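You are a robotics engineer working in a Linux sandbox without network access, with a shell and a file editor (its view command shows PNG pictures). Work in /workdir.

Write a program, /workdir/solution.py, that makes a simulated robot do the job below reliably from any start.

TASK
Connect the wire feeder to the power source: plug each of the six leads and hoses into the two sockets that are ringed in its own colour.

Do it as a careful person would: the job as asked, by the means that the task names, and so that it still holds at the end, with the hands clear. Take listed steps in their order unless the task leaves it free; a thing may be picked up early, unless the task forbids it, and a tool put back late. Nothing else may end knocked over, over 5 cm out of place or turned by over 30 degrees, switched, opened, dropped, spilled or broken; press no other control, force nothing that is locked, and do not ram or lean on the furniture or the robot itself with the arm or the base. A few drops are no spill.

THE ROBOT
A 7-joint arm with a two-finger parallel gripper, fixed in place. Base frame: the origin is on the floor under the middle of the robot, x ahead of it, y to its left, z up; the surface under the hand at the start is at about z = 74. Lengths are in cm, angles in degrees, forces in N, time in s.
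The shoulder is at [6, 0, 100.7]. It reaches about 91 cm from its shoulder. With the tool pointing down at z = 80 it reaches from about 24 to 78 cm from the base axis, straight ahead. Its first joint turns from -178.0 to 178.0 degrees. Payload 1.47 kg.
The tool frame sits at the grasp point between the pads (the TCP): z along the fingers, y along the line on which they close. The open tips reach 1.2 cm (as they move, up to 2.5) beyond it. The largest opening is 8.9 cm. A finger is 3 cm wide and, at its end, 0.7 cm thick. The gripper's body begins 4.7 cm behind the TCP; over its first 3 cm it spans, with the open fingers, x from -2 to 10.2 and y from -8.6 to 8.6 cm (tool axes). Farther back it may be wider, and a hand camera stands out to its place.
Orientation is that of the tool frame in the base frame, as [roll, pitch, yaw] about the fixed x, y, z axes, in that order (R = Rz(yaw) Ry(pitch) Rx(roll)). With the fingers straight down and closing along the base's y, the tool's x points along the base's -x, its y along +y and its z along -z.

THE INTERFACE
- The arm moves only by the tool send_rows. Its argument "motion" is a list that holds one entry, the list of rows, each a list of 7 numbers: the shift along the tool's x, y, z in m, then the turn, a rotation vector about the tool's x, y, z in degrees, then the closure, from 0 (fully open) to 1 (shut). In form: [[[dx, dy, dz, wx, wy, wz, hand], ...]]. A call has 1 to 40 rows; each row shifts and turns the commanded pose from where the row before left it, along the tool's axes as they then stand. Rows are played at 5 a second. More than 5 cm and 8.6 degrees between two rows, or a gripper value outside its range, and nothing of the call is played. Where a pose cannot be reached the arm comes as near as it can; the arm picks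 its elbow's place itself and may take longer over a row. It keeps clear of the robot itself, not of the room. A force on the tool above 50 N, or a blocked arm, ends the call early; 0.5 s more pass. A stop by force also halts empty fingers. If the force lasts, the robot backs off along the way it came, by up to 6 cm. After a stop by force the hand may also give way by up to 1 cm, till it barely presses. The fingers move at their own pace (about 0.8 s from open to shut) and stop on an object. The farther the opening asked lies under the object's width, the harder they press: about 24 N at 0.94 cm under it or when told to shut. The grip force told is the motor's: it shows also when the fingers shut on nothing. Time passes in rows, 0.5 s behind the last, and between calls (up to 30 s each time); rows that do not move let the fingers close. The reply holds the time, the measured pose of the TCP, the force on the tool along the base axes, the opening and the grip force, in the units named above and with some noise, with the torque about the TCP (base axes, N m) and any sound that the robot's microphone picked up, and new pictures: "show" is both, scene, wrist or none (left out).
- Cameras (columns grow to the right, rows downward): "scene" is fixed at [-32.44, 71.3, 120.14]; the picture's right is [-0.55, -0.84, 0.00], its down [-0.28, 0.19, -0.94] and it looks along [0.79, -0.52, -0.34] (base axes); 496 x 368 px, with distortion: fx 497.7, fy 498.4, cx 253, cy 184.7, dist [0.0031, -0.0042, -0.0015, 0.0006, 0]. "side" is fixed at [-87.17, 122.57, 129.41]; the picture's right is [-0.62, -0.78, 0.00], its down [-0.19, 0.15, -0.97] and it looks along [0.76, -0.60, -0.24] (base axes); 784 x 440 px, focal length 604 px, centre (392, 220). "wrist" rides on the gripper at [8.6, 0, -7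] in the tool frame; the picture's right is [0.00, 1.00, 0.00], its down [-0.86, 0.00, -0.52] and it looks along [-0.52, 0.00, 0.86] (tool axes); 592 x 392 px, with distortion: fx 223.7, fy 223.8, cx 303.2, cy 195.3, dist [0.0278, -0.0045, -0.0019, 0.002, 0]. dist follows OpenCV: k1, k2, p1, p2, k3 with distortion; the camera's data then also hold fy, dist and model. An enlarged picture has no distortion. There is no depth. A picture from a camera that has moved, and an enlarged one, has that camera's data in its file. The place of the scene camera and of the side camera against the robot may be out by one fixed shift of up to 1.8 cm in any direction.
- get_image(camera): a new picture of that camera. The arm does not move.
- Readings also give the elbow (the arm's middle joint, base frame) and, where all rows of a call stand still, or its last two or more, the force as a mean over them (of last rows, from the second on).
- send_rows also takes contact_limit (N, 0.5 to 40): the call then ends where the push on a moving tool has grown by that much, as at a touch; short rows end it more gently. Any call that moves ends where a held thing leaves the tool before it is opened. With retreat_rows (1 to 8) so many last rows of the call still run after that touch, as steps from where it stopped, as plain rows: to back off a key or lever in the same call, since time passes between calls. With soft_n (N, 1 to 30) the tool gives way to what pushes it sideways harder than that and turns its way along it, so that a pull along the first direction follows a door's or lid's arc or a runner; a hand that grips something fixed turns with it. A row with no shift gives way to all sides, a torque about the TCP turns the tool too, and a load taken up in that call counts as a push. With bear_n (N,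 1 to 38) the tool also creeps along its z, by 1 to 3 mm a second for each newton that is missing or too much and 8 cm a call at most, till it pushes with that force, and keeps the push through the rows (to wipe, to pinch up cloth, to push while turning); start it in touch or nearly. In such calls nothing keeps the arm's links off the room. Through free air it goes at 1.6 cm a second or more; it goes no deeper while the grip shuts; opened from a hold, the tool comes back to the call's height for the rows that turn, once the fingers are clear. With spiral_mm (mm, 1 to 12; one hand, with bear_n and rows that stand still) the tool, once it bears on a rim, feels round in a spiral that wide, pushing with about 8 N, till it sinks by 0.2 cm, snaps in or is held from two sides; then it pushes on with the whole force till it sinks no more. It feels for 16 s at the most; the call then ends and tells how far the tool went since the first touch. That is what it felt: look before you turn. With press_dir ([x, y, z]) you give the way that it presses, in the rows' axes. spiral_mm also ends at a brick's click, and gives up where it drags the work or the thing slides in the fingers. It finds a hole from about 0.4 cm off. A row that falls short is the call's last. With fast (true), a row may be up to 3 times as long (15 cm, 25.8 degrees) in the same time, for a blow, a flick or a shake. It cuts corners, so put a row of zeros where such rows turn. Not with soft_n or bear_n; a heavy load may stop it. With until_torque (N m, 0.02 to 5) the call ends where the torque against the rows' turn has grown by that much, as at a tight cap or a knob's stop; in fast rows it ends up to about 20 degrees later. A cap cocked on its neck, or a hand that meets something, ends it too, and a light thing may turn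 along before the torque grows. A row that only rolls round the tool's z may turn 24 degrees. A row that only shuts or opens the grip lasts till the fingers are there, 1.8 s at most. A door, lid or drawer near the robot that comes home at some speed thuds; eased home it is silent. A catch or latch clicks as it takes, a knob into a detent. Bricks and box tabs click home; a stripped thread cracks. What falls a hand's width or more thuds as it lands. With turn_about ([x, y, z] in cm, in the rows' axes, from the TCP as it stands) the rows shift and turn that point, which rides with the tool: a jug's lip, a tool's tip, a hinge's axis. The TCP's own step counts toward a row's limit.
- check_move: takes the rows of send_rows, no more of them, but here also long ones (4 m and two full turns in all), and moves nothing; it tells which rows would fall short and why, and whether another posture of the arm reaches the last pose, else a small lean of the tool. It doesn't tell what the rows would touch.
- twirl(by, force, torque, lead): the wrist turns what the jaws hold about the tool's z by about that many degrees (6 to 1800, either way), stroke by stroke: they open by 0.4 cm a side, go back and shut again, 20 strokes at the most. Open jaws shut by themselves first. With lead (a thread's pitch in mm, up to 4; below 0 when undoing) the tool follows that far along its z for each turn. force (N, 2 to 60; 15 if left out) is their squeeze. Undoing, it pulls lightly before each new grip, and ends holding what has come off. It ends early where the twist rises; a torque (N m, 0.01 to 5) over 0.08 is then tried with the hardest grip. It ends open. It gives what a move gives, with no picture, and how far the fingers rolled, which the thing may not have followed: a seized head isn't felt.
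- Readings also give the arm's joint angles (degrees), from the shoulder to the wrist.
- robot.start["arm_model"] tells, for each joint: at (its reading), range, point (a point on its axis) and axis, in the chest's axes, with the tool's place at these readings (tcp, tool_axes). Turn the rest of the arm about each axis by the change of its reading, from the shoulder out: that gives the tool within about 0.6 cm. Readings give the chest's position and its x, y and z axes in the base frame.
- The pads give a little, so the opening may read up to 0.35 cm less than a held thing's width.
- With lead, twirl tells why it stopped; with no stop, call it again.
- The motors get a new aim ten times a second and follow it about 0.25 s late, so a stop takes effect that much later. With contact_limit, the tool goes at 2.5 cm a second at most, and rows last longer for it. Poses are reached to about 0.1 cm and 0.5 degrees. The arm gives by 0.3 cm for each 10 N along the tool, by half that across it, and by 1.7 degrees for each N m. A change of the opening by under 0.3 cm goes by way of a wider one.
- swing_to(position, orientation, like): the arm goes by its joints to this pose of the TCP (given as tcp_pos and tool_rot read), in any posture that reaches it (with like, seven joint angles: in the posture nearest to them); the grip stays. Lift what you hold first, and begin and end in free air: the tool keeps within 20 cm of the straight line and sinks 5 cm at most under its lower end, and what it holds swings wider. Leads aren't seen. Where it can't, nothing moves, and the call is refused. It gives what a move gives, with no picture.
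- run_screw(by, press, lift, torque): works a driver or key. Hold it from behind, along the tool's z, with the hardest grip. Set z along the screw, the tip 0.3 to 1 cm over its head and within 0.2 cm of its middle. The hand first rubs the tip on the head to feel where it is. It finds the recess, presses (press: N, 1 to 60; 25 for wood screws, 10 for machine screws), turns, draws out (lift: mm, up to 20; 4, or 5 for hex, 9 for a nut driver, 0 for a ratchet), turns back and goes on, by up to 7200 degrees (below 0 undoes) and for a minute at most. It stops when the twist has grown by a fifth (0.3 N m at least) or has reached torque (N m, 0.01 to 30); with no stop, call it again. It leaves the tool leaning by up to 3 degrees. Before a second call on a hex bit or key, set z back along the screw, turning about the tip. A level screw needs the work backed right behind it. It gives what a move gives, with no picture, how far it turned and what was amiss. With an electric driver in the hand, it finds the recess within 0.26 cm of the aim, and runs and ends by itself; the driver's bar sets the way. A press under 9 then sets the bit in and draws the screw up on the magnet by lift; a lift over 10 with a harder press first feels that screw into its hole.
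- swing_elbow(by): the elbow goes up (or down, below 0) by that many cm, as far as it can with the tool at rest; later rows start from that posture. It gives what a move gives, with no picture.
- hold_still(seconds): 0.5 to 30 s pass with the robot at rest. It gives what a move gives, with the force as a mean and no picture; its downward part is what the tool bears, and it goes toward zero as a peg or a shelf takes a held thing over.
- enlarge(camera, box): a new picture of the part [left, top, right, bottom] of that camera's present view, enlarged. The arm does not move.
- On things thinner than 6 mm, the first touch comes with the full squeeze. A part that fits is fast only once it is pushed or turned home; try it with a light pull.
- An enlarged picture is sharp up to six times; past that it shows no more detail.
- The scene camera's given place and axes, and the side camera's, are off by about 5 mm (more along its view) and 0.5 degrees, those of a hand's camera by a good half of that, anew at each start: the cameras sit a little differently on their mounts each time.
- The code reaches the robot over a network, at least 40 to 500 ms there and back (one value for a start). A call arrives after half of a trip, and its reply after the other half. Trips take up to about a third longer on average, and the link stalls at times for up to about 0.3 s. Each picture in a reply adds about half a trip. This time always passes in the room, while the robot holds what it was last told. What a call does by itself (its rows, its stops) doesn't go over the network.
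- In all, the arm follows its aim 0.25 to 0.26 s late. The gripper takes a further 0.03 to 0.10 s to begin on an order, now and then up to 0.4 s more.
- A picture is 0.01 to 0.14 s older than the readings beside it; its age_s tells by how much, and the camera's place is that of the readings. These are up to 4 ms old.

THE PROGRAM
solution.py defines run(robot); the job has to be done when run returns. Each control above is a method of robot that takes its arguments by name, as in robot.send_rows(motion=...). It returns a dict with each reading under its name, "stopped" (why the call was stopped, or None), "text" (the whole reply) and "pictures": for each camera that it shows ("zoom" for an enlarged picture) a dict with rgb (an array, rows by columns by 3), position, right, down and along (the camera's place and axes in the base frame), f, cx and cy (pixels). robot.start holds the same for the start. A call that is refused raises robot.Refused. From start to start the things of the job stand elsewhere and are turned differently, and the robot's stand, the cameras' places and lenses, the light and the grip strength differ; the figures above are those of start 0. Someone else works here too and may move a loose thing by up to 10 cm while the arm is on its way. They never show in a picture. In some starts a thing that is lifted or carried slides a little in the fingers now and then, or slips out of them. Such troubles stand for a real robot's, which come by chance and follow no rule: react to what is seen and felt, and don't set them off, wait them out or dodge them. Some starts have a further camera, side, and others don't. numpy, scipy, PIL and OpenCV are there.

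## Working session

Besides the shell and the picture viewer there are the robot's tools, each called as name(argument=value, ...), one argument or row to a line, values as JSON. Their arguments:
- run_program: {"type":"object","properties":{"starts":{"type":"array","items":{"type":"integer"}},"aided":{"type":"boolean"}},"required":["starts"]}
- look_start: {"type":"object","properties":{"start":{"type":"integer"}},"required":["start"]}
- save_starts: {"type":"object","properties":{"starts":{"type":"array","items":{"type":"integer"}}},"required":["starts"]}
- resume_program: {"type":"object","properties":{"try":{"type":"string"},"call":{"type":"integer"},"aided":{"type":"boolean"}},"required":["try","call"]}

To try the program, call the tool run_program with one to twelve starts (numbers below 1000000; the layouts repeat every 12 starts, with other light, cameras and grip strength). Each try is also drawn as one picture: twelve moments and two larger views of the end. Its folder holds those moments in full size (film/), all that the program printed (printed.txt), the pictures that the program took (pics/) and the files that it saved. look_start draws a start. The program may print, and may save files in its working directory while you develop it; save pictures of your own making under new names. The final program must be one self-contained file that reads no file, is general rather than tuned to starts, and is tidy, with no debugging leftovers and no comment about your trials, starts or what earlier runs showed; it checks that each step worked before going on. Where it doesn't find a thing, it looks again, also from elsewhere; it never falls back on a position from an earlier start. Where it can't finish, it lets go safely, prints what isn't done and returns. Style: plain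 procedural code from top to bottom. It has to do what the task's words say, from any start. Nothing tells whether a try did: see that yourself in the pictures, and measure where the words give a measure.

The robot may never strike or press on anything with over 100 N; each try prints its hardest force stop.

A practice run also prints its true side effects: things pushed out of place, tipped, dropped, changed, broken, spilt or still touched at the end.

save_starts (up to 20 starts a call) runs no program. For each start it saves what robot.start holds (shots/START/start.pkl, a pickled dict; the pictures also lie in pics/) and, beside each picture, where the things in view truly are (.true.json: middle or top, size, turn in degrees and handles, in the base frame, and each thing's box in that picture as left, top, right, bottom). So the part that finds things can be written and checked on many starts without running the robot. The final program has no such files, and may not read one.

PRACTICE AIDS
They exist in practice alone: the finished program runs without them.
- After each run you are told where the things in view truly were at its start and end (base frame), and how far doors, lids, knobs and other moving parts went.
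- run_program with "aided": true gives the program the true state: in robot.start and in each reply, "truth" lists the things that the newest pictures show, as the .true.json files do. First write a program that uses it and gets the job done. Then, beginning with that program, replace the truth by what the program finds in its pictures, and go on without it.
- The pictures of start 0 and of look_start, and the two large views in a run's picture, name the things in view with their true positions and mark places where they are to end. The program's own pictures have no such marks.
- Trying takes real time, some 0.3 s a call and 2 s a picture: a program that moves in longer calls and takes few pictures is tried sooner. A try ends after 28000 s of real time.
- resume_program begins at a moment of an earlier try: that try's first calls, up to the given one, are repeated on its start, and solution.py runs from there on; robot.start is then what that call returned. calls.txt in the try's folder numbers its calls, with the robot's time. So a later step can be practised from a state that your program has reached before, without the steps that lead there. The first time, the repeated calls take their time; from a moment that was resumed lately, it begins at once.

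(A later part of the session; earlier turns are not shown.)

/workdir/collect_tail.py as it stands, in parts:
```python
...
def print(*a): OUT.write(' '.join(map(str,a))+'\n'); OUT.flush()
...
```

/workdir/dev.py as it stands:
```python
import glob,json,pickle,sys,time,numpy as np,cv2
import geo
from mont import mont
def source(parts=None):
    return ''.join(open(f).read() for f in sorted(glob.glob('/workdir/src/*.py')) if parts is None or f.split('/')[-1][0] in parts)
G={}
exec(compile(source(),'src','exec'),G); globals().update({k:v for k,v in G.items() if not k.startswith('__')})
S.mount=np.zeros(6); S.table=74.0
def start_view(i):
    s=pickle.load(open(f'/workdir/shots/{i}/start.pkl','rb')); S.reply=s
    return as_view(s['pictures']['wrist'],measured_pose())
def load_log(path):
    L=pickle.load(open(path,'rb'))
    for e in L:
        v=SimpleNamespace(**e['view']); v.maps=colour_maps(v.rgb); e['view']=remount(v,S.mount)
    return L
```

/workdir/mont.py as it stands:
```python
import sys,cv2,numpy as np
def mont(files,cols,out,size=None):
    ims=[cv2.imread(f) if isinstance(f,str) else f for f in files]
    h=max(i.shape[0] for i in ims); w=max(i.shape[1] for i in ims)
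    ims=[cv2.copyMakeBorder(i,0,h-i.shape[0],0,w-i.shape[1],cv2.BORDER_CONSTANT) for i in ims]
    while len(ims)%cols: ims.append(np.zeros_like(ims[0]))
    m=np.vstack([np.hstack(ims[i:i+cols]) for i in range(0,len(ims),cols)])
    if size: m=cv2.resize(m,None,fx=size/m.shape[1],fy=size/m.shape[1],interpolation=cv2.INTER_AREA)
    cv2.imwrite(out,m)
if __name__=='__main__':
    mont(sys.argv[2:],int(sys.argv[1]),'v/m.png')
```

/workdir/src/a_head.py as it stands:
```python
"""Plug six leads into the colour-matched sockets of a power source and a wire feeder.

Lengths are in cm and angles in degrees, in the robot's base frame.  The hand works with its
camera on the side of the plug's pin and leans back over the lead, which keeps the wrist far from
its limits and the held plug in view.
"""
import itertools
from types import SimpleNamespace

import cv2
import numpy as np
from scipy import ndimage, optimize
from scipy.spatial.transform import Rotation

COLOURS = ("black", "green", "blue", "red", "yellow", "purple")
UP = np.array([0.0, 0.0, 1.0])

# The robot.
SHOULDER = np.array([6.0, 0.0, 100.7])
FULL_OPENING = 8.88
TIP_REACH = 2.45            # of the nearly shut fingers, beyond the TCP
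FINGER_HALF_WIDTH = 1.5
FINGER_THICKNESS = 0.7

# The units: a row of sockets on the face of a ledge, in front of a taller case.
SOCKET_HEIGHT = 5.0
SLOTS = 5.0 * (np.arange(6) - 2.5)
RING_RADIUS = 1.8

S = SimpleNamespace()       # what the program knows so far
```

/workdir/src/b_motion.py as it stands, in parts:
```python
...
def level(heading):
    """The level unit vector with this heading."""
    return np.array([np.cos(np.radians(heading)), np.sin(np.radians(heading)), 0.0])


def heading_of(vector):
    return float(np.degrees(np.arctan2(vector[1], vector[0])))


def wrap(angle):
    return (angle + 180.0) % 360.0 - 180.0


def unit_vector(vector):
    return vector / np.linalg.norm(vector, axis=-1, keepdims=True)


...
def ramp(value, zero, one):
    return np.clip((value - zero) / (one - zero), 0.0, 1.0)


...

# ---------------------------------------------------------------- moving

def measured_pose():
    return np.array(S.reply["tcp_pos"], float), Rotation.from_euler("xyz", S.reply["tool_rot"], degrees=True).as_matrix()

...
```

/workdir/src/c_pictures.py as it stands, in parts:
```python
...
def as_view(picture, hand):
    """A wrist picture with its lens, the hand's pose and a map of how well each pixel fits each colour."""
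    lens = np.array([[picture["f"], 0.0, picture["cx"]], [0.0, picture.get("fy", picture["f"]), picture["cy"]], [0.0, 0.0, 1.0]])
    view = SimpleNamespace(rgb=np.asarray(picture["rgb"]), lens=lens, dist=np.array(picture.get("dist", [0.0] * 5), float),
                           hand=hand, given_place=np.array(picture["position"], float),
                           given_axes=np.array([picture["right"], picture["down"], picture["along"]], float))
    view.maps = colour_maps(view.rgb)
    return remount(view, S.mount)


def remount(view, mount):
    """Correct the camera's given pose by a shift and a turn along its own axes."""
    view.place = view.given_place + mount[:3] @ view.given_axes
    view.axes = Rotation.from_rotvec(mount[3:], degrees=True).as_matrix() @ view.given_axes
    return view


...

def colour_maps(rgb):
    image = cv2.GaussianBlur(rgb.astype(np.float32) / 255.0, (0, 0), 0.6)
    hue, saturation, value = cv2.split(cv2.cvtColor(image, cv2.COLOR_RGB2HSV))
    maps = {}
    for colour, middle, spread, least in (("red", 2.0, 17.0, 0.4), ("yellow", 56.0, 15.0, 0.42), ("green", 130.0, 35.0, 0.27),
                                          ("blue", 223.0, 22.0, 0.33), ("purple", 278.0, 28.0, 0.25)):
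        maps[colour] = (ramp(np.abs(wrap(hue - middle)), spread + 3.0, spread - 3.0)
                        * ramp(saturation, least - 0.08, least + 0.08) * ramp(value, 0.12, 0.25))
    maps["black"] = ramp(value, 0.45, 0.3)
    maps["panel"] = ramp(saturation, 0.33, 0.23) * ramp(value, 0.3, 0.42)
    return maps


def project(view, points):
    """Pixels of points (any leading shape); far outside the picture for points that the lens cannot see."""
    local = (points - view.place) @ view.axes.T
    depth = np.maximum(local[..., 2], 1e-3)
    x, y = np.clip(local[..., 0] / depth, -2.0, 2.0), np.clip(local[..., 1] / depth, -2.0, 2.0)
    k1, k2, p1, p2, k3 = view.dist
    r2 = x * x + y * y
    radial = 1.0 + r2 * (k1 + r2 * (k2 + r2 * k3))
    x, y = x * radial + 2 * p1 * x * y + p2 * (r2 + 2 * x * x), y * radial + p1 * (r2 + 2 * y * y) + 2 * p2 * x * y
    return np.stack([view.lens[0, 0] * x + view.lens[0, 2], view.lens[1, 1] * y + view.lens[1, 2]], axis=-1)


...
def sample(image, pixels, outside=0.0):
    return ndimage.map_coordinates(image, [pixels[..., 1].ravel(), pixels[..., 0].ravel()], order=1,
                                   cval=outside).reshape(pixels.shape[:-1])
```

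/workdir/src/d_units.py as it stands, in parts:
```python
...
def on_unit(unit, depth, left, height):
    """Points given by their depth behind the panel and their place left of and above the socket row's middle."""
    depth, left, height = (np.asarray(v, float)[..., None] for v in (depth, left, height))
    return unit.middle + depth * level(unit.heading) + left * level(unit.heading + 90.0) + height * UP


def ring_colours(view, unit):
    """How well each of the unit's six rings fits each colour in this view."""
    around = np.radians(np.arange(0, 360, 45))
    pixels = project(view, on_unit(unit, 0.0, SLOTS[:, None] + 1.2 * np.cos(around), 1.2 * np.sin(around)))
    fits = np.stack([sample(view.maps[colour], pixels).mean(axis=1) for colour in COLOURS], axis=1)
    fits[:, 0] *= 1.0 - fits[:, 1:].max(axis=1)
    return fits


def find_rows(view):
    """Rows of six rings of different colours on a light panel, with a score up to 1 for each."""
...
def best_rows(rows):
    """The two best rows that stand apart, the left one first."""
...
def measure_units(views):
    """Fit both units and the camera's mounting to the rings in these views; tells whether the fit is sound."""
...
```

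View /workdir/v/m.png

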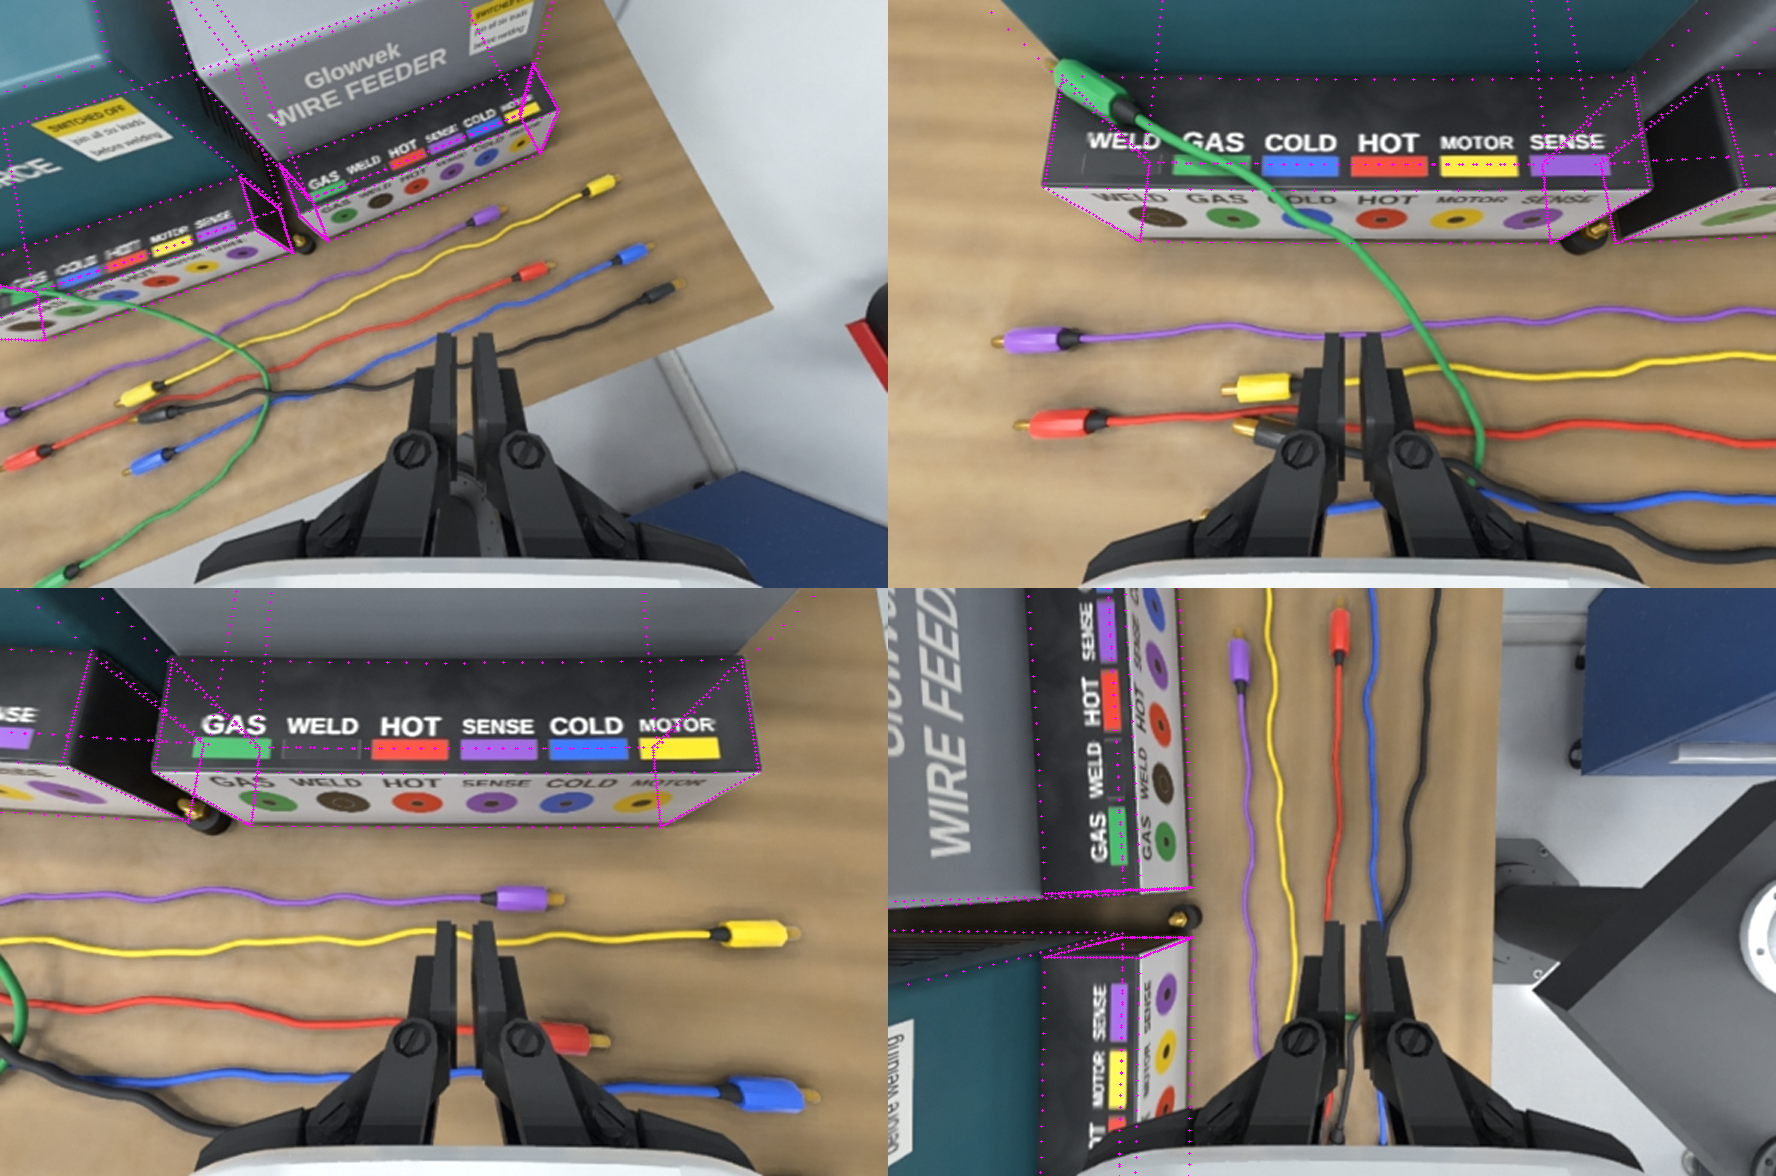

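```bash
cd /workdir
cat > t1.py <<'EOF'
from dev import *
L=load_log('runs/009_start25/log.pkl')
rows=sum([find_rows(e['view']) for e in L if e['tag']=='over'],[])
for sel in ((4,9,10,11,12,13),range(4,14)):
    S.mount=np.zeros(6); S.units=[SimpleNamespace(**vars(u)) for u in best_rows(rows)]
    V=[remount(L[i]['view'],S.mount) for i in sel]
    ok=measure_units(V); seen,err=S.debug
    print(ok,len(seen),np.round(S.mount,3),[(np.round(u.middle,3).tolist(),round(u.heading,2)) for u in S.units],np.round([err.std(),np.abs(err).max()],2))
mont([e['view'].rgb[:,:,::-1] for e in L if e['tag'].startswith('close')][:8],4,'v/m.png',1900)
EOF
python3 t1.py
```

```text
True 31 [-0.283 -0.12  -0.255  0.196  0.142  0.084] [([35.951, 55.245, 78.84], np.float64(45.35)), ([63.72, 28.922, 78.84], np.float64(48.1))] [0.08 0.19]
True 50 [-0.278 -0.139 -0.265  0.221  0.145  0.083] [([35.948, 55.257, 78.847], np.float64(45.37)), ([63.718, 28.915, 78.847], np.float64(48.06))] [0.09 0.24]
```

View /workdir/v/m.png

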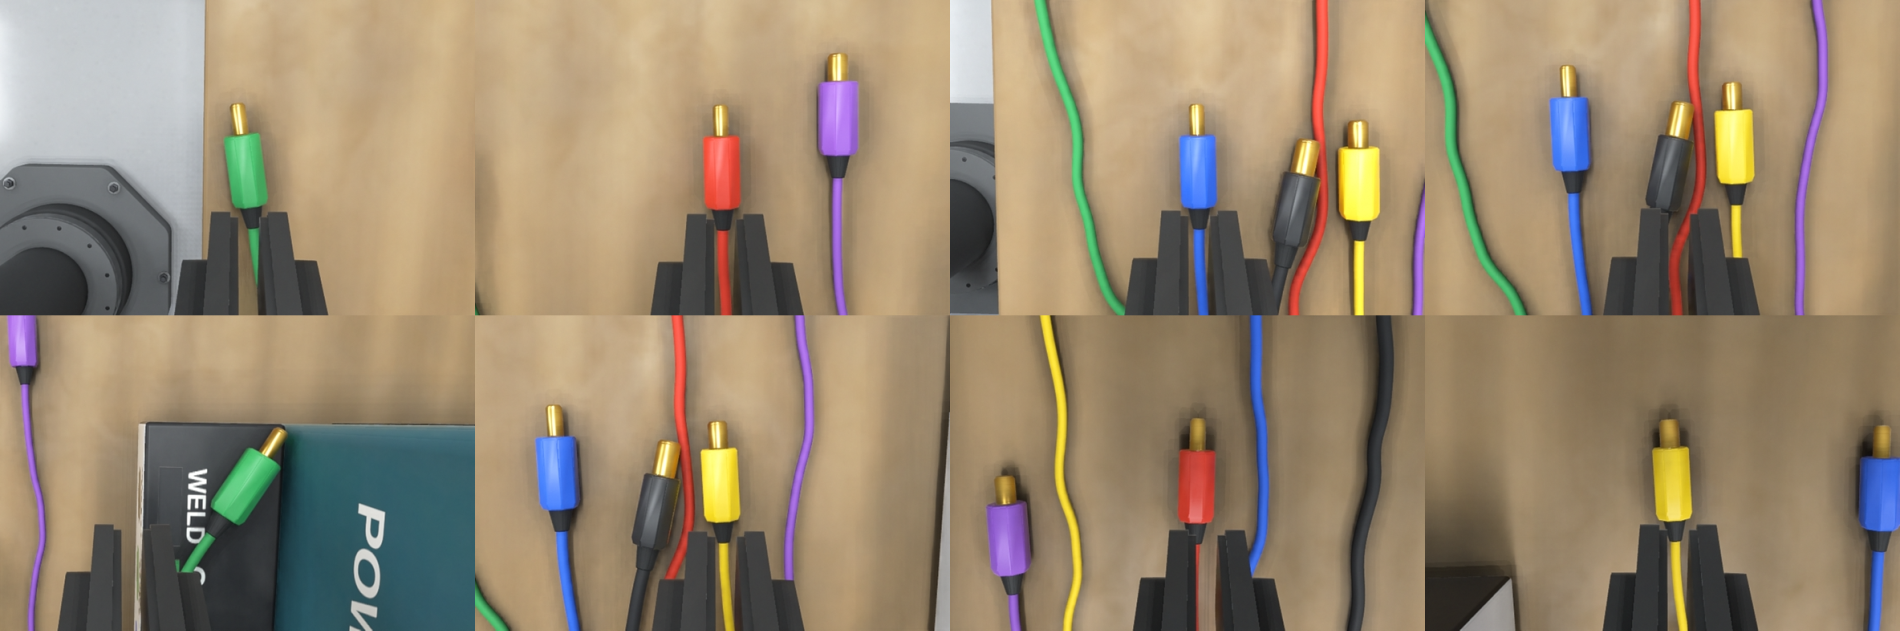

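```bash
cd /workdir; python3 - <<'EOF'
s=open('src/a_head.py').read()
s=s.replace('''SOCKET_HEIGHT = 5.0
SLOTS = 5.0 * (np.arange(6) - 2.5)
RING_RADIUS = 1.8
''','''SOCKET_HEIGHT = 4.83
SLOTS = 5.0 * (np.arange(6) - 2.5)
RING_RADIUS = 1.8
LEDGE_DEPTH, LEDGE_HALF_WIDTH, LEDGE_HEIGHT = 7.0, 16.7, 8.8
CASE_DEPTH, CASE_HALF_WIDTH, CASE_HEIGHT = 30.0, 17.3, 25.0

# The plugs: a brass pin, a coloured body and a black boot, in that order.
BODY_HALF_LENGTH, BODY_RADIUS, BOOT_LENGTH = 1.8, 0.9, 1.2
PIN_LENGTH = dict(black=1.8, green=1.6, blue=1.6, red=1.6, yellow=1.4, purple=1.4)
PIN_RADIUS = dict(black=0.6, green=0.4, blue=0.4, red=0.4, yellow=0.45, purple=0.5)
LEAD_RADIUS = dict(black=0.45, green=0.35, blue=0.35, red=0.35, yellow=0.27, purple=0.25)
''')
open('src/a_head.py','w').write(s)

s=open('src/b_motion.py').read()
s=s.replace('''

# ---------------------------------------------------------------- moving
''','''

def hand_parts(opening):
    """Points on the hand and wrist in the tool frame, one array for each convex part."""
    inner, knuckle = opening / 2.0, 5.6 + 0.34 * opening
    parts = (  # two cross-sections of each: z, then the ranges of x and y
        ((TIP_REACH, -1.55, 1.55, inner, inner + 0.7), (1.3, -1.55, 1.55, inner, inner + 0.7)),
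        ((1.3, -1.55, 1.55, inner, inner + 1.4), (-1.7, -1.55, 1.55, inner, inner + 1.4)),
        ((-1.5, -1.55, 1.55, inner, inner + 1.9), (-4.9, -1.2, 1.2, 0.0, knuckle)),
        ((-4.9, -1.2, 1.2, 0.0, knuckle), (-7.5, -1.2, 1.2, 0.0, 5.2)),
        ((-4.4, -2.5, 2.5, 0.0, 5.2), (-15.0, -3.8, 3.8, 0.0, 5.0)),
        ((-8.4, -5.8, -3.0, 0.0, 2.6), (-12.6, -5.8, -3.0, 0.0, 2.6)),
        ((-6.7, 8.2, 9.6, 0.0, 1.5), (-8.9, 7.4, 11.2, 0.0, 1.5)),
        ((-8.9, 7.4, 11.2, 0.0, 1.5), (-13.0, 3.5, 6.0, 0.0, 1.0)),
        ((-15.0, -4.0, 4.0, 0.0, 5.3), (-31.0, -5.0, 5.0, 0.0, 5.3)))
    clouds = []
    for (near, far), side in itertools.product(parts, (1.0, -1.0)):
        sections = np.linspace(near, far, int(abs(far[0] - near[0]) / 1.2) + 2)
        clouds.append(np.array([(x, side * y, z) for z, x0, x1, y0, y1 in sections for x in (x0, x1) for y in (y0, y1)]))
    return clouds


# ---------------------------------------------------------------- moving
''')
open('src/b_motion.py','w').write(s)

s=open('src/c_pictures.py').read()
a=s.index('def colour_maps'); b=s.index('def project')
s=s[:a]+'''def colour_maps(rgb):
    """For each colour of lead, and for brass, wood and the light panel, how well each pixel fits it, from 0 to 1."""
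    image = cv2.GaussianBlur(rgb.astype(np.float32) / 255.0, (0, 0), 0.6)
    hue, saturation, value = cv2.split(cv2.cvtColor(image, cv2.COLOR_RGB2HSV))
    brownish = (np.abs(hue - 32.0) < 10.0) & (np.abs(saturation - 0.4) < 0.2) & (value > 0.3)
    wood_hue, wood_saturation = (np.median(hue[brownish]), np.median(saturation[brownish])) if brownish.mean() > 0.05 else (33.0, 0.42)

    def near_hue(middle, spread, softness=3.0):
        return ramp(np.abs(wrap(hue - middle)), spread + softness, spread - softness)

    maps = {}
    for colour, middle, spread, least in (("red", 0.0, 19.0, 0.42), ("yellow", wood_hue + 27.0, 18.0, 0.45),
                                          ("green", 125.0, 40.0, 0.27), ("blue", 223.0, 24.0, 0.33), ("purple", 283.0, 33.0, 0.25)):
        maps[colour] = near_hue(middle, spread) * ramp(saturation, least - 0.08, least + 0.08) * ramp(value, 0.15, 0.3)
    maps["black"] = ramp(value, 0.62, 0.48) * ramp(saturation - 0.012 / (value + 0.01), 0.5 * wood_saturation + 0.05, 0.5 * wood_saturation - 0.05)
    maps["brass"] = np.maximum(near_hue(42.0, 18.0) * ramp(saturation, wood_saturation + 0.1, wood_saturation + 0.22) * ramp(value, 0.2, 0.35),
                               near_hue(55.0, 12.0) * ramp(value, 0.85, 0.95) * ramp(saturation, 0.1, 0.2))
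    maps["wood"] = near_hue(wood_hue, 9.0) * ramp(np.abs(saturation - wood_saturation), 0.22, 0.14)
    maps["panel"] = ramp(saturation, 0.33, 0.23) * ramp(value, 0.3, 0.42)
    return {name: fit.astype(np.float32) for name, fit in maps.items()}


'''+s[b:]
s=s.replace('''    view = SimpleNamespace(rgb=np.asarray(picture["rgb"]), lens=lens, dist=np.array(picture.get("dist", [0.0] * 5), float),
                           hand=hand, given''','''    view = SimpleNamespace(rgb=np.asarray(picture["rgb"]), lens=lens, dist=np.array(picture.get("dist", [0.0] * 5), float),
                           hand=hand, opening=S.reply["width"], given''')
s+='''

def covered_by(view, clouds, margin):
    """The pixels that these convex clouds of points cover."""
    mask = np.zeros(view.rgb.shape[:2], np.uint8)
    for cloud in clouds:
        cloud = cloud[(cloud - view.place) @ view.axes[2] > 1.0]
        if len(cloud) > 3:
            cv2.fillConvexPoly(mask, cv2.convexHull(np.round(project(view, cloud)).astype(np.int32)), 1)
    return ndimage.maximum_filter(mask, 2 * int(margin) + 1) > 0
'''
open('src/c_pictures.py','w').write(s)

s=open('src/d_units.py').read()
s=s.replace('''def ring_colours''','''def in_unit(unit, points):
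    """Depth behind the panel, place to the left and height over the table of these points."""
    offset = points - unit.middle
    return offset @ level(unit.heading), offset @ level(unit.heading + 90.0), offset[..., 2] + SOCKET_HEIGHT


def room_from_units(points):
    """The distance of each point from the nearer unit."""
    distances = []
    for unit in S.units:
        depth, left, height = in_unit(unit, points)
        for front, back, half_width, top in ((0.0, LEDGE_DEPTH, LEDGE_HALF_WIDTH, LEDGE_HEIGHT),
                                             (LEDGE_DEPTH, LEDGE_DEPTH + CASE_DEPTH, CASE_HALF_WIDTH, CASE_HEIGHT)):
            gaps = np.stack([np.maximum(front - depth, depth - back), np.abs(left) - half_width, height - top])
            distances.append(np.linalg.norm(np.maximum(gaps, 0.0), axis=0) + np.minimum(gaps.max(axis=0), 0.0))
    return np.min(distances, axis=0)


def floor_under(points):
    """The height of the bench or ledge under each point."""
    floor = np.full(points.shape[:-1], S.table)
    for unit in S.units:
        depth, left, _ = in_unit(unit, points)
        floor[(depth > 0.0) & (np.abs(left) < LEDGE_HALF_WIDTH + 0.5)] = S.table + LEDGE_HEIGHT
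    return floor


def ring_colours''')
open('src/d_units.py','w').write(s)
EOF
cat > src/e_plugs.py <<'EOF'


# ---------------------------------------------------------------- finding plugs

def seated_plug(unit, colour):
    """A plug as it sits in this unit's socket of its colour."""
    middle = on_unit(unit, -BODY_HALF_LENGTH - 0.1, SLOTS[unit.colours.index(colour)], 0.0)
    return SimpleNamespace(colour=colour, middle=middle, axis=level(unit.heading))


def loose_things(view):
    """Keep in the view's maps only what may be a loose lead: not the hand, the labels or the seated plugs."""
    position, axes = view.hand
    hidden = covered_by(view, [position + part @ axes.T for part in hand_parts(view.opening)[:10]], view.lens[0, 0] / 60.0)
    corners = np.array(list(itertools.product((-1.0, 1.0), repeat=3))).T
    for unit in S.units:
        for colour, left in zip(unit.colours, SLOTS):
            label = on_unit(unit, 1.25 + 0.8 * corners[0], left + 2.3 * corners[1], LEDGE_HEIGHT - SOCKET_HEIGHT)
            for name in (colour, "brass"):
                view.maps[name][covered_by(view, [label], 1)] = 0.0
            if colour in unit.filled:
                hidden |= covered_by(view, [on_unit(unit, 2.5 * corners[0] - 2.5, left + corners[1], corners[2])], 1)
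    for fit in view.maps.values():
        fit[hidden] = 0.0
    view.maps["seen"] = (~hidden).astype(np.float32)
    return view


def plan_of(view, around, half_size, height, scale):
    """The view's maps redrawn from above, for things at this height over the bench or a ledge."""
    steps = np.arange(-half_size * scale, half_size * scale + 1) / scale
    points = np.stack(np.broadcast_arrays(around[0] + steps[None, :], around[1] + steps[:, None], 0.0), axis=-1)
    points[..., 2] = floor_under(points) + height
    pixels = project(view, points).astype(np.float32)
    usable = (room_from_units(points) > 0.0) & (np.linalg.norm((points - view.place)[..., :2], axis=-1) < 1.3 * (view.place[2] - points[..., 2]))
    blur = max(0.1, 0.4 * view.lens[0, 0] / (view.place[2] - S.table) / scale)
    return points, {name: cv2.remap(cv2.GaussianBlur(fit, (0, 0), blur), pixels[..., 0], pixels[..., 1], cv2.INTER_LINEAR) * usable
                    for name, fit in view.maps.items()}


def find_plugs(view, colours, around, half_size):
    """Plugs of these colours that lie within half_size of a point, by matching their shape from above."""
    scale = 4
    points, maps = plan_of(view, around, half_size, BODY_RADIUS, scale)
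    x, y = np.meshgrid(*[np.arange(-4 * scale, 4 * scale + 1) / scale] * 2)
    headings = np.arange(0.0, 360.0, 12.0)
    scores = {colour: [] for colour in colours}
    for heading in headings:
        along, across = x * level(heading)[0] + y * level(heading)[1], np.abs(y * level(heading)[0] - x * level(heading)[1])

        def mean_in(name, rear, front, inner, outer):
            zone = ((along >= rear) & (along <= front) & (across >= inner) & (across <= outer)).astype(np.float32)
            return cv2.filter2D(maps[name], -1, zone / zone.sum(), borderType=cv2.BORDER_CONSTANT)

        pin = np.minimum(1.3 * (mean_in("brass", 2.0, 3.1, 0.0, 0.35) - 0.7 * mean_in("brass", 2.2, 3.4, 0.9, 1.4)), 1.0)
        boot = np.minimum(1.3 * mean_in("black", -2.8, -2.0, 0.0, 0.35), 1.0)
        for colour in colours:
            body = mean_in(colour, -1.6, 1.6, 0.0, 0.75) - 0.5 * mean_in(colour, -1.8, 2.6, 1.2, 1.8)
            scores[colour].append(ramp(body, 0.3, 0.95) * (0.4 + 0.35 * pin + 0.25 * boot if colour != "black" else 0.15 + 0.7 * pin + 0.15 * boot))
    plugs = []
    for colour in colours:
        best, turn = np.max(scores[colour], axis=0), np.argmax(scores[colour], axis=0)
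        for _ in range(4):
            cell = np.unravel_index(np.argmax(best), best.shape)
            if best[cell] > 0.25:
                plugs.append(SimpleNamespace(colour=colour, middle=points[cell].copy(), axis=level(headings[turn[cell]]), score=float(best[cell])))
            best[np.linalg.norm((points - points[cell])[..., :2], axis=-1) < 1.7] = 0.0
    return plugs


def outline_fit(view, fit, middle, axis, half_length, radius, ends, widths):
    """How sharply a map falls off across the outline of a cylinder; ends tells which of its ends count."""
    pixels = []
    for grow in np.r_[-widths, widths]:
        sight = middle - view.place
        side = unit_vector(np.cross(axis, sight))
        away = np.cross(side, axis)
        spread = (radius + grow) / np.sqrt(1.0 - (radius / (sight @ away)) ** 2)
        along = np.linspace(-0.85, 0.85, 9)[:, None] * half_length * axis
        points = [middle + along + spread * side, middle + along - spread * side]
        around = np.radians(np.linspace(-60.0, 60.0, 8))[:, None]
        for end in ends:
            face = middle + end * (half_length + grow) * axis
            outward = -np.sign(end * (face - view.place) @ axis) * away
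            points.append(face + 0.9 * radius * (np.sin(around) * side + np.cos(around) * outward))
        pixels.append(np.vstack(points))
    values = sample(fit, project(view, np.array(pixels)))
    return values[:len(widths)].mean() - values[len(widths):].mean()


def plug_fit(views, plug, widths):
    """How well the outlines of a plug's body and pin agree with the views, up to 1."""
    half_pin = PIN_LENGTH[plug.colour] / 2.0
    pin = plug.middle + (BODY_HALF_LENGTH + half_pin) * plug.axis
    return np.mean([0.7 * outline_fit(view, view.maps[plug.colour], plug.middle, plug.axis, BODY_HALF_LENGTH, BODY_RADIUS, (-1, 1), widths)
                    + 0.3 * outline_fit(view, view.maps["brass"], pin, plug.axis, half_pin, PIN_RADIUS[plug.colour], (1,), widths)
                    for view in views])


def refine_plug(views, plug):
    """The plug's place, heading and pitch that agree best with views from two sides."""
    def changed(values):
        heading, pitch = heading_of(plug.axis) + 20.0 * values[3], np.radians(20.0 * values[4])
        return SimpleNamespace(colour=plug.colour, middle=plug.middle + values[:3], axis=level(heading) * np.cos(pitch) + UP * np.sin(pitch))

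    values = np.zeros(5)
    for widths, size in ((np.array([0.12, 0.35]), 0.4), (np.array([0.04, 0.1, 0.18]), 0.12)):
        result = optimize.minimize(lambda v: 0.01 * (v[2] ** 2 + v[4] ** 2) - plug_fit(views, changed(v), widths), values, method="Nelder-Mead",
                                   options=dict(initial_simplex=values + np.vstack([np.zeros(5), size * np.eye(5)]), xatol=0.01, fatol=0.002))
        values = result.x
    found = changed(values)
    found.score = -float(result.fun)
    return found
EOF
cat >> dev.py <<'EOF'
def setup_from(L,idx):
    rows=sum([find_rows(L[i]['view']) for i in idx],[])
    S.units=best_rows(rows); V=[L[i]['view'] for i in idx]; ok=measure_units(V)
    for u in S.units:
        fits=np.sum([ring_colours(v,u) for v in V],axis=0); u.colours=[COLOURS[j] for j in optimize.linear_sum_assignment(-fits)[1]]; u.filled=set()
    S.table=S.units[0].middle[2]-SOCKET_HEIGHT
    for e in L: remount(e['view'],S.mount)
    return ok
def show_maps(v):
    col=dict(black=(60,60,60),green=(0,200,0),blue=(255,80,0),red=(0,0,255),yellow=(0,255,255),purple=(255,0,200),brass=(0,110,220),wood=(150,170,180))
    out=np.full(v.rgb.shape,255.)
    for k in ('wood','brass')+COLOURS: a=v.maps[k][...,None]; out=out*(1-a)+a*np.array(col[k])
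    return out.astype(np.uint8)
def draw_plug(im,v,p,k=1,col=(255,0,255)):
    a,b=project(v,np.array([p.middle-1.8*p.axis,p.middle+(1.8+PIN_LENGTH[p.colour])*p.axis]))
    f=lambda q: tuple(np.int32(np.round((q+.5)*k-.5)).tolist())
    cv2.line(im,f(a),f(b),col,1); cv2.circle(im,f(b),2,col,-1); cv2.putText(im,'%s%.2f'%(p.colour[:3],getattr(p,'score',0)),f(b+[4,0]),0,0.4,(255,255,255),1)
EOF
cat > t3.py <<'EOF'
from dev import *
L=load_log('runs/009_start25/log.pkl')
for e in L: e['view'].opening=0.6
setup_from(L,(4,9,10,11,12,13)); print([u.colours for u in S.units])
ims=[]
for e in L[10:14]:
    v=loose_things(e['view']); t=time.time(); P=find_plugs(v,COLOURS,v.place,36); print(round(time.time()-t,2),[(p.colour,round(p.score,2)) for p in P])
    im=v.rgb[:,:,::-1].copy(); [draw_plug(im,v,p) for p in P]; ims+=[im,show_maps(v)]
for a,b in zip(L[14::2],L[15::2]):
    c=a['tag'].split()[1]; V=[loose_things(a['view']),loose_things(b['view'])]
    T=min([t for t in b['truth'] if t['name']==c+' plug'],key=lambda t:np.linalg.norm(np.array(t['centre'])-V[1].place))
    t=time.time(); P=max(find_plugs(V[1],[c],np.array(T['centre']),10),key=lambda p:p.score,default=None)
    if P is None: print(c,'none'); continue
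    Q=refine_plug(V,P); e=Q.middle+Q.axis*(PIN_LENGTH[c]-1.2)/2-T['centre']
    print(c,round(P.score,2),round(Q.score,2),'err along,side,z',np.round([e@Q.axis,e@np.cross(UP,Q.axis),e[2]],2),'yaw',round((heading_of(Q.axis)-T['yaw'])%180-90,1),'pitch',round(np.degrees(np.arcsin(Q.axis[2])),1),T['tilt'],round(time.time()-t,2))
ims+=[show_maps(L[i]['view']) for i in (15,21,23,27)]
mont(ims,4,'v/m.png',1900)
EOF
python3 t3.py
```

```text
[['black', 'purple', 'yellow', 'red', 'blue', 'green'], ['yellow', 'blue', 'purple', 'red', 'black', 'green']]
2.17 [('black', 1.0), ('black', 0.3), ('black', 0.3), ('black', 0.3), ('blue', 0.89), ('blue', 0.45), ('blue', 0.43), ('blue', 0.39), ('red', 0.65), ('yellow', 0.92), ('yellow', 0.39), ('yellow', 0.34), ('yellow', 0.33), ('purple', 0.97)]
2.19 [('black', 0.28), ('blue', 0.43), ('blue', 0.39), ('blue', 0.3), ('blue', 0.29), ('red', 0.84), ('red', 0.29), ('purple', 0.85)]
2.19 [('black', 0.79), ('blue', 0.76), ('blue', 0.44), ('blue', 0.41), ('blue', 0.36), ('red', 0.26), ('red', 0.25), ('yellow', 0.83), ('yellow', 0.33), ('yellow', 0.29), ('yellow', 0.28)]
2.07 [('black', 0.63), ('black', 0.28), ('green', 0.8), ('green', 0.56), ('green', 0.48), ('green', 0.37), ('blue', 0.59), ('blue', 0.49), ('red', 0.77), ('red', 0.27), ('yellow', 0.7), ('yellow', 0.34), ('purple', 0.72)]
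green 0.85 0.61 err along,side,z [-0.05  0.03  0.1 ] yaw 0.9 pitch 2.7 90 0.45
red 0.82 0.57 err along,side,z [-0.14 -0.03  0.32] yaw 0.9 pitch -1.0 90 0.42
blue 0.83 0.63 err along,side,z [-0.12 -0.04  0.05] yaw -0.5 pitch -4.8 90 0.44
black 0.71 0.59 err along,side,z [-0.11  0.03 -0.3 ] yaw -1.0 pitch -4.2 85 0.4
green 0.8 0.17 err along,side,z [ 0.69 -2.1  -8.54] yaw -7.6 pitch 3.7 90 0.41
yellow 0.84 0.59 err along,side,z [-0.06  0.08  0.34] yaw 0.2 pitch 0.7 90 0.49
red 0.79 0.64 err along,side,z [-0.07 -0.03  0.47] yaw 0.2 pitch -4.4 90 0.46
yellow 0.87 0.6 err along,side,z [ 0.02 -0.07  0.54] yaw -0.0 pitch -0.7 90 0.46
blue 0.8 0.67 err along,side,z [-0.06 -0.05  0.29] yaw -0.1 pitch -4.4 90 0.5
black 0.92 0.62 err along,side,z [-0.08  0.03  0.3 ] yaw 0.1 pitch -4.1 90 0.47
```

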